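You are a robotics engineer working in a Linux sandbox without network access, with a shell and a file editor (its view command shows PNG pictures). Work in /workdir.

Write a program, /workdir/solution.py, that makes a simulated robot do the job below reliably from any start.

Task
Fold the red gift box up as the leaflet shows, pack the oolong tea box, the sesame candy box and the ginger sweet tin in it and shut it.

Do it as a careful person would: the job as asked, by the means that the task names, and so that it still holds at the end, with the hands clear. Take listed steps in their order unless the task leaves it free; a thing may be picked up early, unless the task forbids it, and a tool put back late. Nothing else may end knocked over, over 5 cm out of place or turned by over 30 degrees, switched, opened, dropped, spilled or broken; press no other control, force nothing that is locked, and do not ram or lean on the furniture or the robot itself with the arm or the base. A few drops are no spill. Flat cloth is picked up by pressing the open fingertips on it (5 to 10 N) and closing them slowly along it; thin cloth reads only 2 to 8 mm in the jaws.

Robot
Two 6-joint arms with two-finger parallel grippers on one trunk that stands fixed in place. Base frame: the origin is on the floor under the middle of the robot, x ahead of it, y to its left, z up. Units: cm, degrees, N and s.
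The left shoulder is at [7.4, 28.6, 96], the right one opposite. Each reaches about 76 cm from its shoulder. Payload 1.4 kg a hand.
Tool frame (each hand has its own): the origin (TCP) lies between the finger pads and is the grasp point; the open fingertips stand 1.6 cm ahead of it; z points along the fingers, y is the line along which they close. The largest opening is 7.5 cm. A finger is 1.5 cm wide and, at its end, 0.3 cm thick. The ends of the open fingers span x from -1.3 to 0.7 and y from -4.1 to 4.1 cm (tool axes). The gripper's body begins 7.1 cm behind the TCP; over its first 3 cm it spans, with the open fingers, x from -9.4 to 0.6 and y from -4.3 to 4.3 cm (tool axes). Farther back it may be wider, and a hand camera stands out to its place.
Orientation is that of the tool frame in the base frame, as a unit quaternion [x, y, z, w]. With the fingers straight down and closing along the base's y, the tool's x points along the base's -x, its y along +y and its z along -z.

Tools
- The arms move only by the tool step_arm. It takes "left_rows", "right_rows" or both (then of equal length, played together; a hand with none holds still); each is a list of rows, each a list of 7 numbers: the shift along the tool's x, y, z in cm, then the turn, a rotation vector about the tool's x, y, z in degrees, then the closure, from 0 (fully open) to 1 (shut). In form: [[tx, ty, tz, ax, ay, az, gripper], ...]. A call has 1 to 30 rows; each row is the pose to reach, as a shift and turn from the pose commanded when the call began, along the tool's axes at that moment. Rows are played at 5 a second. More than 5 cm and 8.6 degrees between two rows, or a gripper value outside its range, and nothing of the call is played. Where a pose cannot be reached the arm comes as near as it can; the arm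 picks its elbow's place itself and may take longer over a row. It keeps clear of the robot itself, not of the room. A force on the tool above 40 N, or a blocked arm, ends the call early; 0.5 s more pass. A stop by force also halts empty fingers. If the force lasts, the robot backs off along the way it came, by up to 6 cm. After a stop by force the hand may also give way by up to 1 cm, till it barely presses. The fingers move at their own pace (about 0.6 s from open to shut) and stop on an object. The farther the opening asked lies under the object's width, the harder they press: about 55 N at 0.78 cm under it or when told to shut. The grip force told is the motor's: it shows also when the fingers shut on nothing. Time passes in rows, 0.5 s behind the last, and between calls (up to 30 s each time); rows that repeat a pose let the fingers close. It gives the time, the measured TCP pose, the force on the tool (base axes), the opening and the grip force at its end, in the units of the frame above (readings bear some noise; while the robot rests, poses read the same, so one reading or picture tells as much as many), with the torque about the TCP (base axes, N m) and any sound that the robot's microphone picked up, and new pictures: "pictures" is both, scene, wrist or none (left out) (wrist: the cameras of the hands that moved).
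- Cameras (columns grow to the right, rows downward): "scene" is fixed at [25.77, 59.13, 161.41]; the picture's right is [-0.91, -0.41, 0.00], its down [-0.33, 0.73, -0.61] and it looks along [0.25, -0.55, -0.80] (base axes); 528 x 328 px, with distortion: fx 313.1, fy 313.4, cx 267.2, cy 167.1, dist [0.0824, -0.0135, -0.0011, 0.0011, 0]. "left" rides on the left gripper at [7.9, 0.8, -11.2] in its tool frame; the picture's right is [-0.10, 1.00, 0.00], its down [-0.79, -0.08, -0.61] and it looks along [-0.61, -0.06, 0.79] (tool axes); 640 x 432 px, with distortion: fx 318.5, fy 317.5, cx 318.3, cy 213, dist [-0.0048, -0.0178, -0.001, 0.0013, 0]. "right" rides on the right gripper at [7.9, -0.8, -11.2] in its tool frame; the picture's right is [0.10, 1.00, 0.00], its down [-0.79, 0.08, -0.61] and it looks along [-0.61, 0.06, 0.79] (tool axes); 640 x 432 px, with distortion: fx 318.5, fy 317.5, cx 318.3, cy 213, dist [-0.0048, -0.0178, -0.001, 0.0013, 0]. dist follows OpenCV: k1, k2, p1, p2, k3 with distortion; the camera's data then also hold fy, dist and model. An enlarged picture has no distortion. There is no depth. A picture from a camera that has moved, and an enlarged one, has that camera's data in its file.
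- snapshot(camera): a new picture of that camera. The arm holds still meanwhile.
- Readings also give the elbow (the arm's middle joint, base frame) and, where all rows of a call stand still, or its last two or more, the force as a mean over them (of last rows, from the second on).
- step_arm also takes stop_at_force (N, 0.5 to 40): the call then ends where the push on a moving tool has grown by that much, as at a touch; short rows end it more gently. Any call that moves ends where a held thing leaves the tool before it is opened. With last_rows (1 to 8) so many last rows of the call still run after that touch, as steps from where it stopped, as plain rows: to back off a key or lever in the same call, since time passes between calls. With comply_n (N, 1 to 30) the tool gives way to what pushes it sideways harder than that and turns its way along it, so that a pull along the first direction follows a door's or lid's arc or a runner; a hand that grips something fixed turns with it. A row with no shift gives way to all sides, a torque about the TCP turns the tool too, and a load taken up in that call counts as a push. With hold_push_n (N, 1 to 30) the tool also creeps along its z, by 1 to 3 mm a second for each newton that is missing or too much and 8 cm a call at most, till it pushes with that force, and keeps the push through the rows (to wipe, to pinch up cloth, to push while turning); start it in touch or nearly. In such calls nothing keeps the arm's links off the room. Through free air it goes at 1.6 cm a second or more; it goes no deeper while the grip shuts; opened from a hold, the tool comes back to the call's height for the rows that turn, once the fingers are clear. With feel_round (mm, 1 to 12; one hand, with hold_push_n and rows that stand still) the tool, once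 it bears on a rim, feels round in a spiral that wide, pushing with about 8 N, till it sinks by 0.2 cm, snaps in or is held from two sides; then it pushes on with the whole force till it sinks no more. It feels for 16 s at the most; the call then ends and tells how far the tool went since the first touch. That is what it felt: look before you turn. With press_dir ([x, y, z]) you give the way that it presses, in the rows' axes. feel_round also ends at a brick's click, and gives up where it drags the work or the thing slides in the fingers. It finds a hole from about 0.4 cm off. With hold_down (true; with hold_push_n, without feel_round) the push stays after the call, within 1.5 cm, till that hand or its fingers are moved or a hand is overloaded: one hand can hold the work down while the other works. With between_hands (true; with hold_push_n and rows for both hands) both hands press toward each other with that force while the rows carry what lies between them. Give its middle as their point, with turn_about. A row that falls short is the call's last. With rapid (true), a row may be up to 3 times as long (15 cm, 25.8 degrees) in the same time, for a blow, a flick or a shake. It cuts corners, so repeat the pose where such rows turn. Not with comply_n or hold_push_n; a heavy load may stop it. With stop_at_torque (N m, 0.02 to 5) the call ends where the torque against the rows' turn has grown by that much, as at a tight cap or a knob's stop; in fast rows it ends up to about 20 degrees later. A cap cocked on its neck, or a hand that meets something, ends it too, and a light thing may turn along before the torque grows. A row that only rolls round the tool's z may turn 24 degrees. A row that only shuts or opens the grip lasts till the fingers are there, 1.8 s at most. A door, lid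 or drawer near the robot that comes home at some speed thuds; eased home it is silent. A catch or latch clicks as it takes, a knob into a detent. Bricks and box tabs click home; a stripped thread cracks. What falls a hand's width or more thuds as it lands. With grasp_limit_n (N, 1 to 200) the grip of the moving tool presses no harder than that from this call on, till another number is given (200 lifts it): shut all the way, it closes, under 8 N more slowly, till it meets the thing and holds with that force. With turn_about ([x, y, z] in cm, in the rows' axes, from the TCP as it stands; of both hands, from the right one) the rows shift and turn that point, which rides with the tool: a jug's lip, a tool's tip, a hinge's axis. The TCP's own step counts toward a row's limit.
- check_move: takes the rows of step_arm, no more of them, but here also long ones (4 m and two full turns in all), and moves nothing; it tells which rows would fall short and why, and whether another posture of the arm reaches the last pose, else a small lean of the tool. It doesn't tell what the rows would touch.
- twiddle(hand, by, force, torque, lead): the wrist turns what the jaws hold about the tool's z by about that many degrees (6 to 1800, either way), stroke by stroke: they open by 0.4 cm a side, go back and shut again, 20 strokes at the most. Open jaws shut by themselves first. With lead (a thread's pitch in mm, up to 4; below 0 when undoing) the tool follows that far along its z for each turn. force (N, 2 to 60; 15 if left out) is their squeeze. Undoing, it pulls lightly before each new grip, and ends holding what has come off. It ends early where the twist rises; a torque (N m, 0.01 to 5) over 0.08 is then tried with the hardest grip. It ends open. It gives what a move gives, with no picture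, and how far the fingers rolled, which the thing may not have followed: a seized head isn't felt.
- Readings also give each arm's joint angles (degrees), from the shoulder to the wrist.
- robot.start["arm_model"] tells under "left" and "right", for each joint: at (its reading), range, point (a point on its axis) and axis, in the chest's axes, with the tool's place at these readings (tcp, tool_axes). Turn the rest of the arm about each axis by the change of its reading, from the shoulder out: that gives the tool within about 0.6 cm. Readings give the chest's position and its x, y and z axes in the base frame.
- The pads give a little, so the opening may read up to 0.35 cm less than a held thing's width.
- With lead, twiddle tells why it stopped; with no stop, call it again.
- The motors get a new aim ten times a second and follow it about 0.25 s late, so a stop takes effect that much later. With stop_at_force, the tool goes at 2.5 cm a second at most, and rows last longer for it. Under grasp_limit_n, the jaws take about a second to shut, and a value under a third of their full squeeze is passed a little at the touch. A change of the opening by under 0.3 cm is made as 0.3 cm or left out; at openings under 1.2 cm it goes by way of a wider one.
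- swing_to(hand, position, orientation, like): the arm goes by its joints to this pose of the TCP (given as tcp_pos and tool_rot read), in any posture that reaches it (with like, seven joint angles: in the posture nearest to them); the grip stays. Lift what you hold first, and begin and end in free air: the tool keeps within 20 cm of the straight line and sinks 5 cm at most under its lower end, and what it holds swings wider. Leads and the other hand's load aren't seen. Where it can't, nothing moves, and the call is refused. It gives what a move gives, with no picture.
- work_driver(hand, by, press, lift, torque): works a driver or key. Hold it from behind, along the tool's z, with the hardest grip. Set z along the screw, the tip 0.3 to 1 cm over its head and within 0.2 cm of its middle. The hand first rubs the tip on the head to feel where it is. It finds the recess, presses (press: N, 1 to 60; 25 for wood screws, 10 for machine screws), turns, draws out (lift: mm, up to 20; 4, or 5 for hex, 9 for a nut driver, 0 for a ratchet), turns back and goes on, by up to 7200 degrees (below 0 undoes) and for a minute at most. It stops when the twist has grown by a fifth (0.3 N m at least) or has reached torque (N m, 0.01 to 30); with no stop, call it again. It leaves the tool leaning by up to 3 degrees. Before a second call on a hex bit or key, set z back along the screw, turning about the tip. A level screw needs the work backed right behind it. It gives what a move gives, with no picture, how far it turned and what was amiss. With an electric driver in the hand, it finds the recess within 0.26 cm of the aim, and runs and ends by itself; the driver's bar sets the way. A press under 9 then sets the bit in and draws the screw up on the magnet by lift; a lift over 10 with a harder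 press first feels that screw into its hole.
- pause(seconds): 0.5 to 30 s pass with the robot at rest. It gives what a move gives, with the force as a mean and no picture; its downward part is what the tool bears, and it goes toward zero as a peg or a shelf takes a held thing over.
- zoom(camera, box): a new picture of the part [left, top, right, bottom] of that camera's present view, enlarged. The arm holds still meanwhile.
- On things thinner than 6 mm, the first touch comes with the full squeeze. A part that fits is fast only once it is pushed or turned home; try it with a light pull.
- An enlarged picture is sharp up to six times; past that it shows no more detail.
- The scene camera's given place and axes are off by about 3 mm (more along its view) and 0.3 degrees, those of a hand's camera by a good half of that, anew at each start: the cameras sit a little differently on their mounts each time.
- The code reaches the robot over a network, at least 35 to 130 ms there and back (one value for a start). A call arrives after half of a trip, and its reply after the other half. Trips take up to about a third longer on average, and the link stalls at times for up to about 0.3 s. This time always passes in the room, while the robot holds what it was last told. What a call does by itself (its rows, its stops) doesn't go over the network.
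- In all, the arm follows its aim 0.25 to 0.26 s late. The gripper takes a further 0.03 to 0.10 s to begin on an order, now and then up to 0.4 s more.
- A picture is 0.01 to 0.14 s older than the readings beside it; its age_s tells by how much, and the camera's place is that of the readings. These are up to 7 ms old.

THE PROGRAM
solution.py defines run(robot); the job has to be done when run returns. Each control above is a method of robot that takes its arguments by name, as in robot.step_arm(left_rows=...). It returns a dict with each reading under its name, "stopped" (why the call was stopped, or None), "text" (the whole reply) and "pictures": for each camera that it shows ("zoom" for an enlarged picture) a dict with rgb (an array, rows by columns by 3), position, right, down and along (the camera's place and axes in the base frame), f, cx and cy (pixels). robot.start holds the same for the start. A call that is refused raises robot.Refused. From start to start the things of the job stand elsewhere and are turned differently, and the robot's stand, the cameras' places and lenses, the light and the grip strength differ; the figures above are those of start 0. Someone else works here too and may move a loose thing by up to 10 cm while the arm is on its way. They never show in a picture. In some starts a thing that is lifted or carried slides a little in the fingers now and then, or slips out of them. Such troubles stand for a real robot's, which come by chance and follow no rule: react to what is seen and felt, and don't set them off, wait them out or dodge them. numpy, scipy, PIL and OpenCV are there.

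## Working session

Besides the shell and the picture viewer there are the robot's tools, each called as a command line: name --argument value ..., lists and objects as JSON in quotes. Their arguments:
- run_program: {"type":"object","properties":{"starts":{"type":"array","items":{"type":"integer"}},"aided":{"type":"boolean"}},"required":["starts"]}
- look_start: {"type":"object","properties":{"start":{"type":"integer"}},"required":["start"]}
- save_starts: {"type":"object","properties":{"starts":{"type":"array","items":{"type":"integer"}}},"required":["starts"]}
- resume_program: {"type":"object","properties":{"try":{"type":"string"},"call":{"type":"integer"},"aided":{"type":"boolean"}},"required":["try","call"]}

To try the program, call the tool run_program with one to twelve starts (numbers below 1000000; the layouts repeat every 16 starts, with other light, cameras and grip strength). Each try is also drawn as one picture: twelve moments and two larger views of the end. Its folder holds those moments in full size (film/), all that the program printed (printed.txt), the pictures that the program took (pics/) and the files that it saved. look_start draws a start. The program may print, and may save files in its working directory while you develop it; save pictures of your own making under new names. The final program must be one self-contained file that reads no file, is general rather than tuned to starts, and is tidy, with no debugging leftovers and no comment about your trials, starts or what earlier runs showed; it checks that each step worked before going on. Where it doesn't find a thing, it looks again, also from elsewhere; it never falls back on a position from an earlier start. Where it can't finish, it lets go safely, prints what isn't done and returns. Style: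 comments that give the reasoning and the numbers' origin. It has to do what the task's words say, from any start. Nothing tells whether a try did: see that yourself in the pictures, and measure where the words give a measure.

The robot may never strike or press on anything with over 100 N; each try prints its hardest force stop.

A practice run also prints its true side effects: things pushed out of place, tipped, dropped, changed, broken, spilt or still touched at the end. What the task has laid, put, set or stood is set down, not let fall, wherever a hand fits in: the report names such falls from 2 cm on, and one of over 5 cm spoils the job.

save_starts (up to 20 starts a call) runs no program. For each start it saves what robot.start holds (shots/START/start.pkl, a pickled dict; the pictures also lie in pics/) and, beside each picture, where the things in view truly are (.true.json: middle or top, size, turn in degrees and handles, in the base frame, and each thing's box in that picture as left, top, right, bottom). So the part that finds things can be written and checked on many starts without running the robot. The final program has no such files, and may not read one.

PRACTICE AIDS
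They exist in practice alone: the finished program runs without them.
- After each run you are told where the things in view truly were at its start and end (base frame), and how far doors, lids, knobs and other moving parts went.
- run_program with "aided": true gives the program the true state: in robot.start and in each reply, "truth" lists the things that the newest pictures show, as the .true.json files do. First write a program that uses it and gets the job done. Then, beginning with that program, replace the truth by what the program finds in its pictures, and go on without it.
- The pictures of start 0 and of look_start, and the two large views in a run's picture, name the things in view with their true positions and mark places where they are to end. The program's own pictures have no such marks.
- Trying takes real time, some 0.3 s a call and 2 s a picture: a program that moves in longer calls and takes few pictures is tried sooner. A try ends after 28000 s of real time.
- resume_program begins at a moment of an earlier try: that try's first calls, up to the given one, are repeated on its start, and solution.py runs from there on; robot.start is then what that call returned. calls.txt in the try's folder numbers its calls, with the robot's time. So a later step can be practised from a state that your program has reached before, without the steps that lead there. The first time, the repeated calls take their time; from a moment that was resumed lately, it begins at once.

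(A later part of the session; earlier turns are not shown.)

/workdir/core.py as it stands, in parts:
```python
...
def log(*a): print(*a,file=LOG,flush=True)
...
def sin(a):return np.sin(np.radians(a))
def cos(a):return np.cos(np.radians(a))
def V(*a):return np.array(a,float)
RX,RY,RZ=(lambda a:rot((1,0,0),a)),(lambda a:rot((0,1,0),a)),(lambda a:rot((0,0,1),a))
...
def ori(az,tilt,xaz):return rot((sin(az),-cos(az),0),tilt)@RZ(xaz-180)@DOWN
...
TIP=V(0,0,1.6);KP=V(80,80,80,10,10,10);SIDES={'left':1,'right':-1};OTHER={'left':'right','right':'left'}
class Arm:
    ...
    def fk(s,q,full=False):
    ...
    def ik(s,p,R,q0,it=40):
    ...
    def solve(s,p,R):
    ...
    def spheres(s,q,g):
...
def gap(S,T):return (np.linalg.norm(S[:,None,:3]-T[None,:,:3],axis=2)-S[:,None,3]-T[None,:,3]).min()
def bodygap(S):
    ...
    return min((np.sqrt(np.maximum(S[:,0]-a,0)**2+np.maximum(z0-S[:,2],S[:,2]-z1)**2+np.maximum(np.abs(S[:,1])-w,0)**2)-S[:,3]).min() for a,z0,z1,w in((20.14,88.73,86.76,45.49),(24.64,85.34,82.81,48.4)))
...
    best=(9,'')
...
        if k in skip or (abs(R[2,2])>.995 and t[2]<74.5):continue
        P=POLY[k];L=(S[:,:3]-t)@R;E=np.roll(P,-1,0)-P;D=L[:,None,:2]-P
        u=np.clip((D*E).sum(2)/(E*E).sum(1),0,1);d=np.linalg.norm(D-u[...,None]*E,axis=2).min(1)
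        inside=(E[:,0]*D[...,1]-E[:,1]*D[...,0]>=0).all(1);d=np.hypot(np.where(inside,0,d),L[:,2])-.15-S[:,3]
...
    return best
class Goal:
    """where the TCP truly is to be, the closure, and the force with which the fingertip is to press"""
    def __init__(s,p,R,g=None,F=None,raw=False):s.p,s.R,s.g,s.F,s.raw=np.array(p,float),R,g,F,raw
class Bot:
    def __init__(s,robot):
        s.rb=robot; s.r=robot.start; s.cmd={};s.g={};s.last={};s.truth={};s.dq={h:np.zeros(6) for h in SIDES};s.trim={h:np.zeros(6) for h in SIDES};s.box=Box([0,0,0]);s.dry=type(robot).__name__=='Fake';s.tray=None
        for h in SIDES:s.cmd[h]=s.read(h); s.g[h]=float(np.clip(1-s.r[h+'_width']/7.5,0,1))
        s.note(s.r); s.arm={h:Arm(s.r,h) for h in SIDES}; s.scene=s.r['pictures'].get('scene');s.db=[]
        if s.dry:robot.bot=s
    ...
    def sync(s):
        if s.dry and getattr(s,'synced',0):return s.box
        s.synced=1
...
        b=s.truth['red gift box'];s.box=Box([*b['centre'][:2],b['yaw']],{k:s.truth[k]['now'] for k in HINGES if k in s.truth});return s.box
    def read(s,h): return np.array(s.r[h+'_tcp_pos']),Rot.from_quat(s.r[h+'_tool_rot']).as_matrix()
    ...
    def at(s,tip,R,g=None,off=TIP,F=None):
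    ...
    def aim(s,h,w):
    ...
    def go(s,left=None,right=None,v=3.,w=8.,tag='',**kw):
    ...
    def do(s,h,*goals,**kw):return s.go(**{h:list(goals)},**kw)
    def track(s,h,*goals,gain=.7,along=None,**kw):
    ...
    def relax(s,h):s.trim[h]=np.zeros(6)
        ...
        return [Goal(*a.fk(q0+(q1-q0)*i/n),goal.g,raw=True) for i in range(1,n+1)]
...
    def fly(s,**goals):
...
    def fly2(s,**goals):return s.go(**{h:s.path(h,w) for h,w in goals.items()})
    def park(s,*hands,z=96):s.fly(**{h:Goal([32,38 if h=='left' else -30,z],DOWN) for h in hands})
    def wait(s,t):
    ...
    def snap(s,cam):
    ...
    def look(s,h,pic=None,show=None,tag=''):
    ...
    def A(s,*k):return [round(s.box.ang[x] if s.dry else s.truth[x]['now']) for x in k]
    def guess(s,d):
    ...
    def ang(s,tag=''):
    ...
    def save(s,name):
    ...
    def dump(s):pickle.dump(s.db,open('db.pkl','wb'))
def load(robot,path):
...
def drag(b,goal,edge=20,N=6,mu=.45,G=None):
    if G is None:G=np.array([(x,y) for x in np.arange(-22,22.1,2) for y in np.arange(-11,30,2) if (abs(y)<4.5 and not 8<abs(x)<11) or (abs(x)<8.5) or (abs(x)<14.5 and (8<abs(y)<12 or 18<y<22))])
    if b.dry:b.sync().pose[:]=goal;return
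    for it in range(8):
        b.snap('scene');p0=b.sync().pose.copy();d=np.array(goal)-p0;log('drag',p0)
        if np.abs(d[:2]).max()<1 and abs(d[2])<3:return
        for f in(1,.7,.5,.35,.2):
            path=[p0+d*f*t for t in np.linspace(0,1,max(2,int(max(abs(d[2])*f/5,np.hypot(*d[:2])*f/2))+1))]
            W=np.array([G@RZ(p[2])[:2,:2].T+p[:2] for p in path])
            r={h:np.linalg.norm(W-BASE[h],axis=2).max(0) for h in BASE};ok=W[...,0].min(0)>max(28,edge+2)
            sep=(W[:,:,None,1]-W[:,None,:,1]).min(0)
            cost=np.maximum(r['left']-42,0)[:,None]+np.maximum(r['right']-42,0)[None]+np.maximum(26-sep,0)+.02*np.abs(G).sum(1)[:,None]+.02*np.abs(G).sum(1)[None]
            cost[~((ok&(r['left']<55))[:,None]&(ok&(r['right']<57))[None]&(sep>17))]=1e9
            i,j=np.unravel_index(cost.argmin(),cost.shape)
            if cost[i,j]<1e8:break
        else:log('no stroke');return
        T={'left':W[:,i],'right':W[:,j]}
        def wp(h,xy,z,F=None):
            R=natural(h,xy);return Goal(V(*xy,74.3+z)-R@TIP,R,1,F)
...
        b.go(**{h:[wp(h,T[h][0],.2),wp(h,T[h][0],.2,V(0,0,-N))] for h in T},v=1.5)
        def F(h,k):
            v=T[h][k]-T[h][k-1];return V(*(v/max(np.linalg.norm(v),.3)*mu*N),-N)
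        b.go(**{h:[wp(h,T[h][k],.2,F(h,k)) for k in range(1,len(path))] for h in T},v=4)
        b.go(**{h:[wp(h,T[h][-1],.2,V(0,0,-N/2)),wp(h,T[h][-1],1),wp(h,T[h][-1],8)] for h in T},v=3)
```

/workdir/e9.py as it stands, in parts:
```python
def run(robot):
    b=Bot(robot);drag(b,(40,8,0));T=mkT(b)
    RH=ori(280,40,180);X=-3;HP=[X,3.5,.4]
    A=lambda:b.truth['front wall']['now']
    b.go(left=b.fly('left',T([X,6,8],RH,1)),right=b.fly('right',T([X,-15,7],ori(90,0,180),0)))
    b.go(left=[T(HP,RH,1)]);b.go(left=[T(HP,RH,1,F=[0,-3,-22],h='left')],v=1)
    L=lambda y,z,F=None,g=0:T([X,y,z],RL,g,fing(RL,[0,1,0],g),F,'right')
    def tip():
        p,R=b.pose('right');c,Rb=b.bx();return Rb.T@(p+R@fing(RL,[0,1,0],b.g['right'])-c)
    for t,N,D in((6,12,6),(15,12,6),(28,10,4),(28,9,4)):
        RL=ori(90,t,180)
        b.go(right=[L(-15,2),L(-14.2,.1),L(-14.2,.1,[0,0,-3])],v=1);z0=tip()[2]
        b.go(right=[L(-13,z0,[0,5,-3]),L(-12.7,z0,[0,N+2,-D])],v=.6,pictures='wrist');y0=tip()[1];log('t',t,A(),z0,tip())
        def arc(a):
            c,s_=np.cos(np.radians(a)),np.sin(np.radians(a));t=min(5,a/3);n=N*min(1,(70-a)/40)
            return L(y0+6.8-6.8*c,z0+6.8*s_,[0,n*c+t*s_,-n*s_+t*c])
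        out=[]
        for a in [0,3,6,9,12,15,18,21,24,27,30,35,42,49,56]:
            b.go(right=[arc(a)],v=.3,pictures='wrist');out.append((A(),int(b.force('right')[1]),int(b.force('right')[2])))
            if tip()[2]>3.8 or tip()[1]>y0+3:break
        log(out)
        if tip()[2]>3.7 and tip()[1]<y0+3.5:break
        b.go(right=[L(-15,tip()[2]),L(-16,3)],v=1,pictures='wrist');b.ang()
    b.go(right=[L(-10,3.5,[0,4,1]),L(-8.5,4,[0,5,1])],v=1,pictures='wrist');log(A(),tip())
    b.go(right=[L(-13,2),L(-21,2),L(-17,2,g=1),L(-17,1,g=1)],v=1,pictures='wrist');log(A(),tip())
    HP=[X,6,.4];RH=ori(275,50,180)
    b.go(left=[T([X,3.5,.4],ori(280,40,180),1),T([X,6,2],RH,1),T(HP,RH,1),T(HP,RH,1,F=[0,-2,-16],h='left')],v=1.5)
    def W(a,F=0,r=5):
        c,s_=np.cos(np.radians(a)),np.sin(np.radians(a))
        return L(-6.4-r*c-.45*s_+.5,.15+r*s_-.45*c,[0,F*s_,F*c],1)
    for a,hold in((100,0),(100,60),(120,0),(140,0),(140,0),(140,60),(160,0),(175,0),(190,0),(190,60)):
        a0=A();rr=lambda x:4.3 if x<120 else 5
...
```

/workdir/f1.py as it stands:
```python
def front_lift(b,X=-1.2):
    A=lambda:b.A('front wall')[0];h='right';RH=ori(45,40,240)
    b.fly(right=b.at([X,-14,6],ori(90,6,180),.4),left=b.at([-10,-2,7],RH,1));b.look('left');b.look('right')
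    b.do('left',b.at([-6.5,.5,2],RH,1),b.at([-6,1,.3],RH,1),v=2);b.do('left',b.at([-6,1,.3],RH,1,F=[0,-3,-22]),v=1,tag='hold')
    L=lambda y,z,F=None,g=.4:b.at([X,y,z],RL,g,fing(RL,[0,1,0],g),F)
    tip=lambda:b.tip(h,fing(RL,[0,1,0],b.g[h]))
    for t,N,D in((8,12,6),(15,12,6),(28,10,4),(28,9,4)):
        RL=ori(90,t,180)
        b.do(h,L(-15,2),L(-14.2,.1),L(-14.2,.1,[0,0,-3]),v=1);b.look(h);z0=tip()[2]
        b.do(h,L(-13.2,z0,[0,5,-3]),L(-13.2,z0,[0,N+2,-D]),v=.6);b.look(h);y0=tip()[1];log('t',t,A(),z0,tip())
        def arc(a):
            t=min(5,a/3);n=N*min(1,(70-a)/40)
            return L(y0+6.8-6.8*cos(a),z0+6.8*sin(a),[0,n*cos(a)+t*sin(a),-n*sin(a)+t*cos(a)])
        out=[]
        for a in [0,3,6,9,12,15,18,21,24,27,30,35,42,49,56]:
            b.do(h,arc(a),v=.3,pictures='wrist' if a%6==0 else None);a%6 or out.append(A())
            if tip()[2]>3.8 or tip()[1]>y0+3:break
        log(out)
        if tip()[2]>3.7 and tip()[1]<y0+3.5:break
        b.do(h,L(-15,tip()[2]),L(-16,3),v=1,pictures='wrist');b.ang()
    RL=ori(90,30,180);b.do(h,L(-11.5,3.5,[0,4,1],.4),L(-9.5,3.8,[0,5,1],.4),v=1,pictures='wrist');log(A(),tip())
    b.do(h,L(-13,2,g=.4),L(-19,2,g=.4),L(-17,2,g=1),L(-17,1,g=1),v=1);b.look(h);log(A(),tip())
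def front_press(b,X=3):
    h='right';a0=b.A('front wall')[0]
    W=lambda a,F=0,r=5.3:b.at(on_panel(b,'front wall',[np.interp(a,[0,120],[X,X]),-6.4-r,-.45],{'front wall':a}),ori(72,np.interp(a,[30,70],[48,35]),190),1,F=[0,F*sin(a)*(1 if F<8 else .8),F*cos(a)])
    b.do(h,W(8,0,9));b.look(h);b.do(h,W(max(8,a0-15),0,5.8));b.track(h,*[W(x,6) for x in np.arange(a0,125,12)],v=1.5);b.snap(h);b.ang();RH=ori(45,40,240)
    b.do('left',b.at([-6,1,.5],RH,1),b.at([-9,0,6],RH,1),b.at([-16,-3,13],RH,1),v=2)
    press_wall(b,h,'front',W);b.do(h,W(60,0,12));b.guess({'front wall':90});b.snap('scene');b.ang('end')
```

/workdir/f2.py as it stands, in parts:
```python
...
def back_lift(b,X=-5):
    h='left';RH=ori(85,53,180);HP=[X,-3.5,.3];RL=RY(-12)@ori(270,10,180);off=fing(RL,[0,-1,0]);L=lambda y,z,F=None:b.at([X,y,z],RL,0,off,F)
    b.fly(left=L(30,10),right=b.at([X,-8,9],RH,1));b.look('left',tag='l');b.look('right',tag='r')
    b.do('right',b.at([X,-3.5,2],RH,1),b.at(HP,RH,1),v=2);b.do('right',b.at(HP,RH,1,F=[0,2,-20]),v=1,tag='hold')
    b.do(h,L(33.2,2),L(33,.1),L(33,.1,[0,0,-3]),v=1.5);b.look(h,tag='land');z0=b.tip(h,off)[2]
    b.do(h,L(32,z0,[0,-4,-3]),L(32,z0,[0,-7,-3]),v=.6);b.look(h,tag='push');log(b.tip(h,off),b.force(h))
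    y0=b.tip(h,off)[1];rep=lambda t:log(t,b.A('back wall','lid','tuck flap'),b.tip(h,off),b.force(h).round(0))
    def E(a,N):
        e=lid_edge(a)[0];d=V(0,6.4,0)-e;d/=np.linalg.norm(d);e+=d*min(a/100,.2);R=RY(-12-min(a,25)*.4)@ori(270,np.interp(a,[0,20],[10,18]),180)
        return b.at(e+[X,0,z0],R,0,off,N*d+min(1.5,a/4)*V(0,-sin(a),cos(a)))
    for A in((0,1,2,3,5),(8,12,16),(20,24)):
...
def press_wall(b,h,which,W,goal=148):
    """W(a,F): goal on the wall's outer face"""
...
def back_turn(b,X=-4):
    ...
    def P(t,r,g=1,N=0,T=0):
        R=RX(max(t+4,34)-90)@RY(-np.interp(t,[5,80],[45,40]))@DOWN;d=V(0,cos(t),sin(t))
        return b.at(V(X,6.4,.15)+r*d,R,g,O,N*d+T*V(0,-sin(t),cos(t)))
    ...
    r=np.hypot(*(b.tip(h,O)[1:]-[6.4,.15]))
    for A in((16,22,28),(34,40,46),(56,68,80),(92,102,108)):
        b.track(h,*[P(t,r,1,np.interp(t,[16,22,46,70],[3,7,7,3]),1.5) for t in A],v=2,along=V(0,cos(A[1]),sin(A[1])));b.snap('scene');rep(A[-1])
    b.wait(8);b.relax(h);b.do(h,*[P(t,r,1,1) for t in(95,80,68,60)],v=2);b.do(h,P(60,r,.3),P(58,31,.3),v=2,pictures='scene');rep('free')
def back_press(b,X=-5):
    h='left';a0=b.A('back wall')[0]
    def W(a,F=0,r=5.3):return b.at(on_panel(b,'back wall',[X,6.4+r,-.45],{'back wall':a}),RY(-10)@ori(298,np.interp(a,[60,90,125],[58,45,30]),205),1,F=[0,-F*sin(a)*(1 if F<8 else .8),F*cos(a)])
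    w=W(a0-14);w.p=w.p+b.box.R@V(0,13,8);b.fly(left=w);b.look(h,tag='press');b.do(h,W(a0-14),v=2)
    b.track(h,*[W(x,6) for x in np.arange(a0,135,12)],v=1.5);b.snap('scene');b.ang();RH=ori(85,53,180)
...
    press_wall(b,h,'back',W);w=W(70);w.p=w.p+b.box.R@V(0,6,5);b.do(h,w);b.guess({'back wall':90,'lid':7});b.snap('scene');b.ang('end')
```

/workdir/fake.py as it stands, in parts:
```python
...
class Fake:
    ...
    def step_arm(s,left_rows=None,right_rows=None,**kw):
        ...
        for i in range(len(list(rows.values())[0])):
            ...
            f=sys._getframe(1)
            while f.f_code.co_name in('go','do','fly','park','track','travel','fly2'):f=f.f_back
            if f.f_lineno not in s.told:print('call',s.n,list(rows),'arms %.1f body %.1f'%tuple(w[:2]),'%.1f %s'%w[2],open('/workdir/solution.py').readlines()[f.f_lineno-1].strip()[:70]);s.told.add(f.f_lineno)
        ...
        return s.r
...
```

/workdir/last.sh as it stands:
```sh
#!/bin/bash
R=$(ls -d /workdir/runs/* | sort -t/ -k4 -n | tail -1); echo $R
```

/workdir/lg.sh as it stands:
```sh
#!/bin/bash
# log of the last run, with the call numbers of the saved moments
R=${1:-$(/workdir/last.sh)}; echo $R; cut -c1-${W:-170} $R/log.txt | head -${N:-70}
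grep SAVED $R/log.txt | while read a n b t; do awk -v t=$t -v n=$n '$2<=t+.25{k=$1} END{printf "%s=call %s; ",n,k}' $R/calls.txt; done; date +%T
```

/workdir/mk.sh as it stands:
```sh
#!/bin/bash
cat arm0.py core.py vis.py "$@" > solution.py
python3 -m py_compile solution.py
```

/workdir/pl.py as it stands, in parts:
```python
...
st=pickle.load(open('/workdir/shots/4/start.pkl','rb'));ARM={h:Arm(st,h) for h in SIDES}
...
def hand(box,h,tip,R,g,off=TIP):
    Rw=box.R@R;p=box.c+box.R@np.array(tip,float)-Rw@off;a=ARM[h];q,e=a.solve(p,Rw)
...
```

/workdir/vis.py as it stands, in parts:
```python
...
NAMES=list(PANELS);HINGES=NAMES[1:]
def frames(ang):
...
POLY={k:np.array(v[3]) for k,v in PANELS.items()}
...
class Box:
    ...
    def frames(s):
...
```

```bash
cd /workdir
python3 - <<'E'
s=open('core.py').read()
s=s.replace('''    def fly(s,**goals):''','''    def room(s,h,q,g,other):
        S=s.arm[h].spheres(q,g);low=S[:,2]-S[:,3]-74.3
        if s.tray is not None:
            d=np.maximum(np.abs((S[:,:2]-s.tray[:2])@RZ(s.tray[2])[:2,:2])-[8,12],0);low=np.minimum(low,np.hypot(np.linalg.norm(d,axis=1),np.maximum(S[:,2]-77,0))-S[:,3])
        return min(panel_gap(s.panels,S)[0],gap(S,other)-.5,bodygap(S)+1.5,low.min())
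    def travel(s,h,goal,want=2.5):
        s.relax(h);a=s.arm[h];o=OTHER[h];g=s.g[h] if goal.g is None else goal.g;s.panels=s.box.frames()
        other=np.vstack([s.arm[o].spheres(q,s.g[o]) for q in(s.q(o),s.arm[o].ik(*s.cmd[o],s.q(o))[0])])
        q0=a.ik(*s.cmd[h],s.q(h))[0];q1,e=a.solve(*s.aim(h,goal));lo,hi=a.rng[:,0]+1,a.rng[:,1]-1
        if e>.1:log('  FLY UNREACH',h,e,q1.round(0));q1=np.clip(q1,lo,hi)
        ends=[(a.fk(q)[0],s.room(h,q+s.dq[h],g,other)) for q in(q0,q1)]
        def dense(Q):return [u+(v-u)*t for u,v in zip(Q,Q[1:]) for n in[int(np.abs(v-u).max()/4)+1] for t in np.arange(1,n+1)/n]
        def score(Q,floor):
            worst=0;Q=dense(Q)
            for q in Q[::5]+Q:
                need=min([want]+[c-.3+.2*np.linalg.norm(a.fk(q)[0]-p) for p,c in ends]);worst=min(worst,s.room(h,q+s.dq[h],g,other)-need)
                if worst<floor:break
            return worst
        def raised(q,dz,back):p,R=a.fk(q);return np.clip(a.ik(p+[0,0,dz]-back*R[:,2],R,q,8)[0],lo,hi)
        routes=[[]]+[[raised(q0,dz,k),raised(q1,dz,k)] for dz,k in((5,0),(0,5),(12,0),(8,6),(22,0),(32,0))];rng=np.random.default_rng(0);best=(-99,None)
        for i in range(250):
            via=routes[i] if i<len(routes) else [np.clip(q+rng.normal(size=6)*rng.choice([4,10,20]),lo,hi) for q in(best[1] if i%2 and best[1] else routes[1+i//2%6])]
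            v=score([q0,*via,q1],best[0])
            if v>best[0]:best=(v,via)
            if v>=0:break
        if i>6 or best[0]<0:log('  travel',h,i,round(best[0],1),[round(c,1) for p,c in ends])
        r=s.go(**{h:[Goal(*a.fk(q),goal.g,raw=True) for q in dense([q0,*best[1],q1])]});s.last[h]=goal;return r
    def fly(s,**goals):
        for h,w in goals.items():s.travel(h,w)
    def fly2(s,**goals):''')
s=s.replace("s.dry=type(robot).__name__=='Fake'","s.dry=type(robot).__name__=='Fake';s.tray=None")
s=s.replace("b=s.truth['red gift box'];s.box=Box(","if 'sesame candy box' in s.truth and s.truth['sesame candy box']['centre'][2]>75.25:t=s.truth['sesame candy box'];s.tray=V(*t['centre'][:2],t['yaw'])\n        b=s.truth['red gift box'];s.box=Box(")
s=s.replace("b.fly(**{h:wp(h,T[h][0],4) for h in T})","b.fly2(**{h:wp(h,T[h][0],4) for h in T})")
s=s.replace("class Goal:",'''def panel_gap(F,S,skip=()):
    best=(9,'')
    for k,(R,t) in F.items():
        if k in skip or (abs(R[2,2])>.995 and t[2]<74.5):continue
        P=POLY[k];L=(S[:,:3]-t)@R;E=np.roll(P,-1,0)-P;D=L[:,None,:2]-P
        u=np.clip((D*E).sum(2)/(E*E).sum(1),0,1);d=np.linalg.norm(D-u[...,None]*E,axis=2).min(1)
        inside=(E[:,0]*D[...,1]-E[:,1]*D[...,0]>=0).all(1);d=np.hypot(np.where(inside,0,d),L[:,2])-.15-S[:,3]
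        if d.min()<best[0]:best=(d.min(),'%s/%d'%(k,d.argmin()))
    return best
class Goal:''')
open('core.py','w').write(s)
s=open('pl.py').read()
i=s.index('def panel_gap');j=s.index('def hand(')
s=s[:i]+"_pg=panel_gap\ndef panel_gap(box,S,skip=()):return _pg(box.frames(),S,skip)\n"+s[j:]
open('pl.py','w').write(s)
s=open('fake.py').read().replace("('go','do','fly','park','track')","('go','do','fly','park','track','travel','fly2')");open('fake.py','w').write(s)

s=open('f2.py').read()
s=s.replace("R=RY(-min(a,25)*.6)@ori(270,np.interp(a,[0,20],[10,18]),180)","R=RY(-12-min(a,25)*.4)@ori(270,np.interp(a,[0,20],[10,18]),180)")
s=s.replace("RL=ori(270,10,180);off","RL=RY(-12)@ori(270,10,180);off")
s=s.replace("RY(-np.interp(t,[5,80],[22,30]))","RY(-np.interp(t,[5,80],[45,40]))")
s=s.replace("RY(-10)@ori(280,np.interp(a,[60,90,125],[58,45,30]),190)","RY(-10)@ori(298,np.interp(a,[60,90,125],[58,45,30]),205)")
s=s.replace("b.at([X,-6,1.2],RH,1),b.at([X,-17,3],RH,1),v=2)","b.at([X,-6,2],RH,1),b.at([X,-14,7],RH,1),v=2)")
open('f2.py','w').write(s)
s=open('f1.py').read()
s=s.replace("RH=ori(0,30,180)","RH=ori(45,40,240)").replace("b.do('left',b.at([-20,14,16],ori(320,30,190),1),b.at([-22,2,16],RH,1),b.at([-12,1.5,12],RH,1));b.fly(right=b.at([X,-14,6],ori(90,6,180),.4))","b.fly(right=b.at([X,-14,6],ori(90,6,180),.4),left=b.at([-10,-2,7],RH,1))")
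s=s.replace("[-6.5,1.5,2]","[-6.5,.5,2]").replace("[-6,1.5,","[-6,1,").replace("b.at([-12,1.5,12],RH,1),v=2)","b.at([-9,0,6],RH,1),b.at([-16,-3,13],RH,1),v=2)")
open('f1.py','w').write(s)
E
cat > e16.py <<'E'
def stageA(b):
    b.skip=NAMES;back_lift(b);b.guess({'lid':8});b.save('lifted')
    back_turn(b);b.guess({'back wall':58});b.save('turned')
    if b.A('back wall')[0]<40:raise SystemExit
    b.skip=['lid','back wall'];back_press(b);b.save('back');b.skip=['front wall']
    front_lift(b);b.guess({'front wall':30});b.save('flift')
    if b.A('front wall')[0]<10:raise SystemExit
    front_press(b);b.save('front');b.dump()
def run(robot):
    b=Bot(robot);b.sync();b.park('left','right');drag(b,(44,15,-20));b.park('left','right');b.snap('scene');b.sync();b.save('dragged')
    stageA(b)
E
./mk.sh f1.py f2.py f3.py f4.py e16.py; time python3 fake.py 15; grep travel /tmp/fk/log.txt
```

```text
call 7 ['right'] arms 26.8 body 0.2 9.0  b.do('right',b.at([X,-3.5,2],RH,1),b.at(HP,RH,1),v=2);b.do('right',b.a
call 43 ['right'] arms 5.6 body -0.4 9.0  b.do('right',b.at([X,-3.5,.5],RH,1),b.at([X,-6,2],RH,1),b.at([X,-14,7]
call 51 ['left'] arms 3.1 body -0.1 2.7 left lid wing/14 b.fly(right=b.at([X,-14,6],ori(90,6,180),.4),left=b.at([-10,-2,7],RH,1
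call 53 ['left'] arms 4.5 body -0.5 -0.1 left lid wing/14 b.do('left',b.at([-6.5,.5,2],RH,1),b.at([-6,1,.3],RH,1),v=2);b.do('lef
call 56 ['right'] arms -1.4 body 5.3 9.0  b.do(h,L(-13.2,z0,[0,5,-3]),L(-13.2,z0,[0,N+2,-D]),v=.6);b.look(h);y0=
call 57 ['right'] arms -1.4 body 8.3 9.0  b.do(h,arc(a),v=.3,pictures='wrist' if a%6==0 else None);a%6 or out.ap
call 81 ['left'] arms 2.3 body -0.7 -0.2 left lid wing/14 b.do('left',b.at([-6,1,.5],RH,1),b.at([-9,0,6],RH,1),b.at([-16,-3,13],
  FLY UNREACH left 10.185270673008649 [-31.  79.  23.  88.  32. -48.]
 dry run ok
  travel left 45 0 [np.float64(8.1), np.float64(2.0)]
real	0m6.524s
user	0m5.440s
sys	0m0.251s
```

```bash
cd /workdir; cat >> pl.py <<'E'
def ff(H,h,F,g):
    a=ARM[h];p,R,P,A=a.fk(H['q'],True);q=H['q']+np.degrees(np.cross(A,p+R@TIP-P)@F/100/KP);return dict(H,q=q,S=a.spheres(q,g))
E
cat > p4.py <<'E'
from pl import *
import itertools
for P in([46,15,-20],[46,15,-28]):
    print('==',P);B=lambda **k:Box(P,{x.replace('_',' '):v for x,v in k.items()})
    bx=[B(back_wall=90,lid=12,left_back_ear=-12,front_wall=a) for a in(60,100,125)];Rb=bx[0].R
    for X,lean in((-1.2,0),(-1.2,12),(2,0)):
        R=[ff(hand(bx[0],'right',[3,-6.4-5.3*cos(a),5.3*sin(a)+.3],ori(72,t,190),1),'right',Rb@V(0,6*sin(a),6*cos(a)),1) for a,t in((100,35),(125,35))]
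        for y,z,t,F in((-13.2,0,8,V(0,14,-6)),(-10,5.5,15,V(0,6,2))):
            H=hand(bx[0],'right',[X,y,z],RY(lean)@ori(90,t,180),.4,V(0,-2.3,1.6));R+=[H,ff(H,'right',Rb@F,.4)]
        out=[]
        for tip,az,t,xa in itertools.product(([-6,1,.3],[-7.5,1,.3],[-6,-1,.3]),(0,15,30,45),(30,40,50),(150,180,210,240,270)):
            H=hand(bx[0],'left',tip,ori(az,t,xa),1)
            if H['lim']<3:continue
            H2=ff(H,'left',Rb@V(0,-3,-22),1);ga=min(gap(x['S'],o['S']) for o in R for x in(H,H2));pg=min(panel_gap(b,H['S'],['floor']) for b in bx);body=min(H['body'],bodygap(H2['S']))
            out.append((min(ga-1,pg[0],body+1,H['table']+1),tip,az,t,xa,ga,pg[0],pg[1],body,H['lim']))
        out.sort(key=lambda x:-x[0])
        for o in out[:2]:print(X,lean,'%.0f'%min(r['lim'] for r in R),'%.1f %s ori(%d,%d,%d) arms %.1f panel %.1f %s body %.1f lim %.0f'%o)
E
python3 p4.py
```

```text
== [46, 15, -20]
-1.2 0 38 0.1 [-7.5, 1, 0.3] ori(0,30,150) arms 1.2 panel 0.1 front wall/15 body 1.7 lim 36
-1.2 0 38 -0.2 [-7.5, 1, 0.3] ori(0,50,150) arms 2.7 panel -0.2 left front ear/26 body -1.1 lim 18
-1.2 12 23 0.2 [-7.5, 1, 0.3] ori(15,30,180) arms 1.3 panel 0.2 left front ear/26 body 1.3 lim 39
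-1.2 12 23 0.1 [-7.5, 1, 0.3] ori(0,30,150) arms 1.9 panel 0.1 front wall/15 body 1.7 lim 36
2 0 32 0.2 [-7.5, 1, 0.3] ori(15,30,180) arms 2.4 panel 0.2 left front ear/26 body 1.3 lim 39
2 0 32 0.1 [-7.5, 1, 0.3] ori(0,30,150) arms 2.1 panel 0.1 front wall/15 body 1.7 lim 36
== [46, 15, -28]
-1.2 0 42 0.1 [-7.5, 1, 0.3] ori(0,30,150) arms 1.6 panel 0.1 front wall/15 body 2.1 lim 36
-1.2 0 42 -0.2 [-7.5, 1, 0.3] ori(0,50,150) arms 3.1 panel -0.2 left front ear/26 body -1.2 lim 18
-1.2 12 34 0.2 [-7.5, 1, 0.3] ori(15,30,180) arms 1.4 panel 0.2 left front ear/26 body 1.4 lim 38
-1.2 12 34 0.1 [-7.5, 1, 0.3] ori(0,30,150) arms 2.2 panel 0.1 front wall/15 body 2.1 lim 36
2 0 38 0.2 [-7.5, 1, 0.3] ori(15,30,180) arms 2.9 panel 0.2 left front ear/26 body 1.4 lim 38
2 0 38 0.1 [-7.5, 1, 0.3] ori(0,30,150) arms 2.5 panel 0.1 front wall/15 body 2.1 lim 36
```

```bash
cd /workdir
python3 - <<'E'
s=open('f2.py').read()
s=s.replace("R=RY(-12-min(a,25)*.4)@","R=RY(-min(a,25)*.6)@").replace("RL=RY(-12)@ori(270,10,180);off","RL=ori(270,10,180);off").replace("[5,80],[45,40]","[5,80],[22,30]")
s=s.replace("ori(298,np.interp(a,[60,90,125],[58,45,30]),205)","ori(280,np.interp(a,[60,90,125],[58,45,30]),190)")
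s=s.replace("RH=ori(85,53,180);HP=[X,-3.5,.3]","RH=ori(88,27,180);HP=[X,.2,.3]").replace("right=b.at([X,-8,9],RH,1)","right=b.at([X,-3,11],RH,1)").replace("b.at([X,-3.5,2],RH,1)","b.at([X,0,7],RH,1),b.at([X,.4,2],RH,1)")
s=s.replace("(92,102,108)","(92,100,105)").replace("b.wait(8);b.relax","b.wait(20);b.relax")
s=s.replace("np.arange(a0,135,12)","np.r_[np.arange(a0,120,12),124]")
s=s.replace("RH=ori(85,53,180)\n    b.do('right',b.at([X,-3.5,.5],RH,1),b.at([X,-6,2],RH,1),b.at([X,-14,7],RH,1),v=2)",
"H=lambda y,z,t:b.at([X,y,z],ori(88,t,180),1)\n    b.do(h,W(126,10),v=1);b.do('right',H(.2,.6,27),H(-1,3,35),H(-3.5,6.5,45),H(-6,8.3,52),H(-12,8.3,58),H(-20,8,55),v=2,pictures='scene');b.ang('left alone')")
open('f2.py','w').write(s)
s=open('f1.py').read()
s=s.replace("RH=ori(45,40,240)","RH=ori(290,30,190)").replace("left=b.at([-10,-2,7],RH,1)","left=b.at([-4,4,7],RH,1)").replace("[-6.5,.5,2]","[-3,1.5,2]").replace("[-6,1,","[-3,1,").replace("b.at([-9,0,6],RH,1),b.at([-16,-3,13],RH,1),v=2)","b.at([-4,6,4],RH,1),b.at([-5,16,10],RH,1),v=2)")
open('f1.py','w').write(s)
E
grep -n "RH=" runs/042_start15/*.py 2>/dev/null | head -3; ls runs/042_start15
cat > e16.py <<'E'
def stageA(b):
    b.skip=['front wall'];front_lift(b);b.guess({'front wall':30});b.save('flift')
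    if b.A('front wall')[0]<10:raise SystemExit
    front_press(b);b.save('front')
    back_lift(b);b.guess({'lid':8});b.save('lifted');b.skip=NAMES
    back_turn(b);b.guess({'back wall':58});b.save('turned')
    if b.A('back wall')[0]<40:raise SystemExit
    b.skip=['lid','back wall'];back_press(b);b.save('back');b.dump()
def run(robot):
    b=Bot(robot);b.sync();b.park('left','right');drag(b,(45,13,0));b.park('left','right');b.snap('scene');b.sync();b.save('dragged')
    stageA(b)
E
./mk.sh f1.py f2.py f3.py f4.py e16.py; time python3 fake.py 15; grep travel /tmp/fk/log.txt
```

```text
358:    RH=ori(280,40,180);HP=[X,3.5,.3];A=lambda:b.A('front wall')[0];h='right'
380:    h='right';A=lambda:b.A('front wall')[0];RL=ori(90,28,180);HP=[X,5.8,.3];RH=ori(275,50,180)
396:    h='left';RH=ori(65,34,240);HP=[X,2.5,.3];RL=ori(270,10,180);off=fing(RL,[0,-1,0]);L=lambda y,z,F=None:b.at([X,y,z],RL,0,off,F)
calls.txt
film
film.png
front.pkl
lifted.pkl
log.txt
pics
printed.txt
solution.py
call 78 ['right'] arms 2.0 body 4.4 -2.7 front wall/21 b.do(h,W(126,10),v=1);b.do('right',H(.2,.6,27),H(-1,3,35),H(-3.5,6.5,4
 dry run ok
real	0m2.658s
user	0m2.325s
sys	0m0.183s
```

```bash
cd /workdir; sed -n 357,394p runs/042_start15/solution.py | grep -n "left\|def \|RH" | cut -c1-260; grep -n "^def run" -A8 runs/042_start15/solution.py | cut -c1-200
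```

```text
1:def front_lift(b,X=-6):
2:    RH=ori(280,40,180);HP=[X,3.5,.3];A=lambda:b.A('front wall')[0];h='right'
3:    b.fly(left=b.at([X,5,5],RH,1),right=b.at([X,-12,5],ori(90,6,180),0));b.look('left');b.look('right')
4:    b.do('left',b.at(HP,RH,1));b.do('left',b.at(HP,RH,1,F=[0,-3,-22]),v=1)
11:        def arc(a):
23:def front_fold(b,plan,X=-6):
24:    h='right';A=lambda:b.A('front wall')[0];RL=ori(90,28,180);HP=[X,5.8,.3];RH=ori(275,50,180)
25:    b.do('left',b.at([X,3.5,.4],ori(280,40,180),1),b.at([X,5.8,2],RH,1),v=1.5);b.look('left');b.do('left',b.at(HP,RH,1),b.at(HP,RH,1,F=[0,-2,-16]),v=1.5)
26:    def W(a,F=0,r=5):return b.at([X,-6.4-r*cos(a)-.45*sin(a),.15+r*sin(a)-.45*cos(a)],RL,1,F=[0,F*sin(a),F*cos(a)])
32:def lid_edge(a,s=0,bend=1.):
35:def back_goal(b,a,T=0,X=-5,bend=1.):
517:def run(robot):
518-    b=load(robot,'033_start15/front');b.skip=NAMES
519-    front_press(b);b.save('front');back_lift(b);b.guess({'back wall':8,'lid':3});b.save('lifted');back_turn(b);b.save('back');b.dump()
```

```bash
cd /workdir; python3 - <<'E'
s=open('f2.py').read()
s=s.replace("def W(a,F=0,r=5.3):return","def W(a,F=0,T=0,r=5.5):return").replace("F=[0,-F*sin(a)*(1 if F<8 else .8),F*cos(a)])","F=[0,-F*sin(a)*(1 if F<8 else .8)-T*cos(a),F*cos(a)-T*sin(a)])")
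s=s.replace("[W(x,6) for x in np.r_[np.arange(a0,120,12),124]]","[W(x,6,np.interp(x,[60,110],[1,5])) for x in np.r_[np.arange(a0,110,12),114]]")
s=s.replace("b.do(h,W(126,10),v=1);b.do('right',H(.2,.6,27),H(-1,3,35),H(-3.5,6.5,45),H(-6,8.3,52),H(-12,8.3,58),H(-20,8,55),v=2,pictures='scene');b.ang('left alone')",
"b.do(h,W(116,6,9),v=1);b.do('right',H(.2,.6,27),H(-1.8,4.5,28),H(-3,6.5,38),H(-5,8,50),H(-11,8.3,55),H(-20,8,55),v=2,pictures='scene');b.ang('left alone');b.track(h,W(124,7,7),W(132,8,5),v=1)")
open('f2.py','w').write(s)
s=open('f1.py').read()
s=s.replace("X=-1.2","X=-5").replace("RH=ori(290,30,190)","RH=ori(280,40,180)").replace("[-4,4,7]","[X,6,6]").replace("[-3,1.5,2]","[X,3.5,2]").replace("[-3,1,","[-5,3.5,").replace("b.at([-4,6,4],RH,1),b.at([-5,16,10],RH,1)","b.at([-5,8,4],RH,1),b.at([-5,18,10],RH,1)")
s=s.replace("ori(90,6,180),.4)","ori(90,6,180),0)").replace("F=None,g=.4","F=None,g=0").replace("[0,4,1],.4)","[0,4,1])").replace("[0,5,1],.4)","[0,5,1])").replace("g=.4","g=0").replace("front_press(b,X=3)","front_press(b,X=-3)")
open('f1.py','w').write(s)
E
./mk.sh f1.py f2.py f3.py f4.py e16.py; python3 fake.py 15; grep travel /tmp/fk/log.txt
```

```text
call 77 ['right'] arms 5.3 body 4.4 -2.7 front wall/21 b.do(h,W(116,6,9),v=1);b.do('right',H(.2,.6,27),H(-1.8,4.5,28),H(-3,6.
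 dry run ok
```

run_program --starts '[15]' --aided true

```text
start 15: the program ran to its end; ended at 286 s after 168 calls; force stops 0; side effects: none; picture: runs/046_start15/film.png
truly, at the start (base frame, cm): red gift box middle [48.7, 10.7, 74.1], turned 4.0 degrees; oolong tea box middle [50.7, -26.3, 75.5], turned 30.0 degrees; red gift box inside top [48.7, 11.1, 74.3], turned 4.0 degrees; sesame candy box middle [46.9, -19.7, 75.3], turned 30.0 degrees; ginger sweet tin middle [43.0, -12.9, 75.3], turned 30.0 degrees; red gift box left wall top middle [31.3, 9.5, 74.1], turned to 0.0 degrees (shut 90.0, open 0.0); red gift box left outer wall middle [35.0, 9.7, 74.1], turned to 0.0 degrees (shut 90.0, open 0.0); red gift box left inner wall middle [27.6, 9.2, 74.1], turned to 0.0 degrees (shut 90.0, open 0.0); red gift box left back ear middle [35.2, 19.4, 74.1], turned to 0.0 degrees (shut 90.0, open 0.0); red gift box left front ear middle [36.6, 0.1, 74.1], turned to -0.0 degrees (shut 90.0, open 0.0); red gift box left lid wing middle [35.6, 29.3, 74.1], turned to 0.0 degrees (shut 90.0, open 0.0); red gift box back wall middle [48.0, 20.5, 74.1], turned to -0.0 degrees (shut 90.0, open 0.0); red gift box front wall middle [49.4, 1.0, 74.1], turned to 0.0 degrees (shut 90.0, open 0.0); red gift box lid middle [47.3, 30.1, 74.1], turned to 0.0 degrees (shut 90.0, open 0.0); red gift box right outer wall middle [62.4, 11.7, 74.1], turned to 0.0 degrees (shut 90.0, open 0.0); red gift box right back ear middle [60.9, 21.3, 74.1], turned to 0.0 degrees (shut 90.0, open 0.0)
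truly, at the end (base frame, cm): red gift box middle [46.4, 10.8, 74.1], turned 6.0 degrees; oolong tea box middle [50.7, -26.3, 75.5], turned 30.0 degrees; red gift box inside top [46.4, 11.2, 74.3], turned 6.0 degrees; sesame candy box middle [46.9, -19.7, 75.3], turned 30.0 degrees; ginger sweet tin middle [43.0, -12.9, 75.3], turned 30.0 degrees; red gift box left front ear middle [34.5, 1.1, 76.8], turned to 0.0 degrees (shut 90.0, open 0.0); red gift box front wall middle [47.4, 2.5, 76.9], turned to 53.3 degrees (shut 90.0, open 0.0); red gift box tuck flap middle [44.6, 28.2, 93.4], turned to 6.2 degrees (shut 90.0, open 0.0); red gift box lid middle [45.0, 24.3, 85.0], turned to 11.7 degrees (shut 90.0, open 0.0); red gift box left lid wing middle [33.3, 23.0, 85.1], turned to 0.0 degrees (shut 90.0, open 0.0); red gift box left outer wall middle [32.8, 9.4, 74.1], turned to -0.0 degrees (shut 90.0, open 0.0); red gift box left wall top middle [29.1, 9.0, 74.2], turned to 0.0 degrees (shut 90.0, open 0.0); red gift box left inner wall middle [25.4, 8.6, 74.2], turned to -0.0 degrees (shut 90.0, open 0.0); red gift box back wall middle [45.5, 19.3, 76.8], turned to 51.2 degrees (shut 90.0, open 0.0); red gift box right lid wing middle [56.7, 25.6, 85.1], turned to 0.0 degrees (shut 90.0, open 0.0); red gift box left back ear middle [32.7, 17.9, 76.7], turned to -0.7 degrees (shut 90.0, open 0.0)
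truly, parts that move: red gift box left wall top turns from 90 (shut) to 0 (open) degrees: 0 at the start, 0 to 0 on the way, 0 at the end; red gift box left outer wall turns from 90 (shut) to 0 (open) degrees: 0 at the start, 0 to 2.1 on the way, -0 at the end; red gift box left inner wall turns from 90 (shut) to 0 (open) degrees: 0 at the start, 0 to 0 on the way, -0 at the end; red gift box left back ear turns from 90 (shut) to 0 (open) degrees: 0 at the start, -0.7 to 0 on the way, -0.7 at the end; red gift box left front ear turns from 90 (shut) to 0 (open) degrees: -0 at the start, -0 to 0.1 on the way, 0 at the end; red gift box left lid wing turns from 90 (shut) to 0 (open) degrees: 0 at the start, 0 to 0 on the way, 0 at the end; red gift box back wall turns from 90 (shut) to 0 (open) degrees: -0 at the start, -0 to 99.9 on the way, 51.2 at the end; red gift box front wall turns from 90 (shut) to 0 (open) degrees: 0 at the start, 0 to 108.2 on the way, 53.3 at the end
```

```bash
cd /workdir; N=90 ./lg.sh | grep -v "  reg"
```

```text
/workdir/runs/046_start15
drag [48.7 10.7  4. ]
drag [46.5 12.4  3. ]
drag [45.8 12.7  1. ]
SAVED dragged t 25.1
hold t 35.7 l tip [-5.04  3.84  0.1 ] F [ 1.  4. 21.] w 0.0
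t 8 0 0.24895605083676742 [ -5.03 -13.12   0.23]
[0, 5, 8, 11, 15, 21, 33]
32 [ -5.07 -12.15   3.72]
12 [ -4.77 -16.46   1.64]
SAVED flift t 62.9
   BOX  74.0 [46.0, 13.1, 74.1] 3.0 0 front=108
  press 17 [54, 0, 0] [-5.94 -2.79  0.63] [-2. -3.  6.]
  press 19 [54, 0, 0] [-5.97 -2.77  0.61] [-2. -5.  8.]
  press 21 [54, 0, 0] [-5.99 -2.72  0.56] [-0. -5. 11.]
  press 23 [54, 0, 0] [-6.02 -2.7   0.54] [-1. -7. 12.]
  press 25 [54, 0, 0] [-6.04 -2.7   0.52] [ 1. -6. 13.]
  press 27 [54, 0, 0] [-6.04 -2.7   0.51] [ 1. -7. 16.]
  press 29 [54, 0, 0] [-6.07 -2.69  0.48] [ 2. -7. 18.]
  held [54, 0, 0]
  free [54, 0, 0]
   BOX end 130.9 [45.6, 20.0, 74.2] -1.0 0 front=54
SAVED front t 130.9
hold t 142.2 r tip [-5.57 -0.07  0.41] F [-1. -2. 20.] w 0.0
[-4.86 32.02 -0.01] [0.21 5.   2.3 ]
5 [4, 5, 1] [-4.82 31.71  3.7 ] [ 1.  5. -0.]
16 [14, 16, 6] [-4.75 29.09 11.2 ] [1. 6. 0.]
24 [14, 27, 6] [-4.79 26.79 14.17] [2. 4. 1.]
set [0, 7, 1] [-4.95 34.82  3.13] [-2. -2. -0.]
SAVED lifted t 161.2
  UNREACH  left 4 [41.65 52.61 79.33] e 2.69 [-44.  79.  32.  88.  49. -45.]
  UNREACH  left 0 [42.9  49.3  77.28] e 1.04 [-44.  81.  38.  88.  36. -48.]
  UNREACH  left 0 [42.79 49.24 78.02] e 2.63 [-44.  82.  36.  88.  36. -48.]
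pinched [0, 3, 31] [-2.21 30.23  3.97] [3. 2. 2.] [1. 1. 2. 9. 0. 1.] 0.24
  UNREACH  left 0 [43.17 49.51 78.61] e 1.52 [-44.  80.  38.  88.  36. -48.]
  UNREACH  left 0 [43.09 49.54 81.48] e 0.95 [-44.  74.  44.  88.  35. -47.]
  UNREACH  left 0 [42.53 49.49 85.03] e 0.9 [-45.  66.  50.  88.  34. -48.]
28 [13, 16, 6] [-3.39 28.56 11.06] [ 5.  1. -4.] [ 1.  0.  0.  9.  3. -3.] 0.26
46 [35, 18, -2] [-4.74 23.19 17.8 ] [ 3.  2. -1.] [ 1.  0.  0.  6.  1. -2.] 0.26
80 [65, 23, -1] [-4.64 10.77 23.49] [6. 4. 2.] [ 1.  0.  2.  0. -2. -2.] 0.29
105 [95, 17, -1] [-3.79 -0.16 22.93] [ 2.  4. -4.] [ 1.  1.  1.  2. -2. -2.] 0.29
free [50, 9, 5] [-4.19 22.59 26.35] [-4. -2. -2.] [0. 0. 0. 0. 0. 0.] 5.21
SAVED turned t 213.6
  FLY UNREACH left 10.504024707654452 [-40.  71.  40.  88.  38. -55.]
   BOX  224.8 [45.0, 20.2, 74.1] 0.0 0 back=100 front=54 lid=10 tuckflap=5
   BOX left alone 230.8 [46.3, 14.3, 74.1] 6.0 0 back=59 front=53 lid=10 tuckflap=5
  press 17 [60, -1, 0] [-8.25  1.39  1.81] [-0.  1.  1.]
  press 19 [60, -1, 0] [-8.8   1.17  1.45] [0. 0. 1.]
  press 21 [59, -1, 0] [-9.09  1.03  1.21] [ 1. -0. -1.]
  press 23 [59, -1, 0] [-9.58  0.98  0.87] [-0.  0.  0.]
  press 25 [59, -1, 0] [-10.01   0.8    0.68] [0. 0. 1.]
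  press 27 [59, -1, 0] [-10.56   0.66   0.43] [-1.  1.  1.]
  press 29 [59, -1, 0] [-10.8    0.59   0.31] [2. 0. 1.]
  held [59, -1, 0]
  free [51, -1, 0]
   BOX end 285.5 [46.4, 10.8, 74.1] 6.0 0 back=51 front=53 lid=12 tuckflap=6
SAVED back t 285.5
dragged=call 16; flift=call 42; front=call 85; lifted=call 101; turned=call 126; back=call 168; 14:40:33
```

```bash
cd /workdir
python3 - <<'E'
s=open('f2.py').read()
s=s.replace("[5,80],[22,30]","[5,80],[35,30]")
i=s.index("    w=W(a0-14)");j=s.index("    press_wall(b,h,'back'")
s=s[:i]+'''    b.do('right',b.at([X,.2,.6],ori(88,27,180),1),b.at([X,-.5,5],ori(88,20,180),1),b.at([X,-3,10],ori(88,27,180),1),v=2);RH=ori(88,52,180)
    w=W(a0-14);w.p=w.p+b.box.R@V(-2,6,3);b.fly(left=w,right=b.at([X,-10,3],RH,1));b.look(h,tag='press');b.look('right',tag='stop')
    b.track('right',b.at([X,-8,1.5],RH,1),b.at([X,-7.3,.6],RH,1),v=1.5);b.do('right',b.at([X,-7.2,0],RH,1,F=[0,1,-14]),v=1,tag='backstop');b.do(h,W(a0-14),v=2)
    for A in(np.arange(a0,80,8),(88,100,112),(124,134)):
        b.track(h,*[W(x,np.interp(x,[a0,a0+35],[2,6]),np.interp(x,[a0,a0+35,130],[2,7,3])) for x in A],v=1.5);b.snap('scene');b.ang();log(b.tip(h),b.tip('right'))
'''+s[j:]
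s=s.replace("b.do(h,w);b.guess({'back wall':90,'lid':7})","b.do(h,w);b.do('right',b.at([X,-7.5,.6],RH,1),b.at([X,-12,6],RH,1));b.guess({'back wall':90,'lid':7})")
open('f2.py','w').write(s)
s=open('f1.py').read()
i=s.index("    b.do(h,W(8,0,9))")
s=s[:i]+'''    RH=ori(277,48,180);b.do('left',b.at([-5,3.5,.4],ori(280,40,180),1),b.at([X,5.5,2],RH,1),v=1.5);b.look('left');b.do('left',b.at([X,5.5,.3],RH,1),b.at([X,5.5,.3],RH,1,F=[0,-3,-18]),v=1.5)
    b.do(h,W(8,0,9));b.look(h);b.do(h,W(max(8,a0-15),0,5.8));b.track(h,*[W(x,6) for x in np.arange(a0,138,12)],v=1.5);b.snap(h);b.ang()
    press_wall(b,h,'front',W);b.do(h,W(60,0,12));b.do('left',b.at([X,5.5,.5],RH,1),b.at([X,12,6],RH,1),v=2);b.guess({'front wall':90});b.snap('scene');b.ang('end')
'''
open('f1.py','w').write(s)
E
cat > e16.py <<'E'
def run(robot):
    b=load(robot,'046_start15/flift');b.skip=['front wall']
    front_press(b);b.save('front')
    back_lift(b);b.guess({'lid':8});b.save('lifted');b.skip=NAMES
    back_turn(b);b.guess({'back wall':52,'lid':10});b.save('turned')
    if b.A('back wall')[0]<40:raise SystemExit
    b.skip=[];back_press(b);b.save('back');b.dump()
E
./mk.sh f1.py f2.py f3.py f4.py e16.py; FROM=046_start15/flift python3 fake.py 15; grep travel /tmp/fk/log.txt
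```

```text
call 49 ['right'] arms 18.6 body 5.2 -3.0 front wall/21 b.do('right',b.at([X,.2,.6],ori(88,27,180),1),b.at([X,-.5,5],ori(88,20
 dry run ok
```

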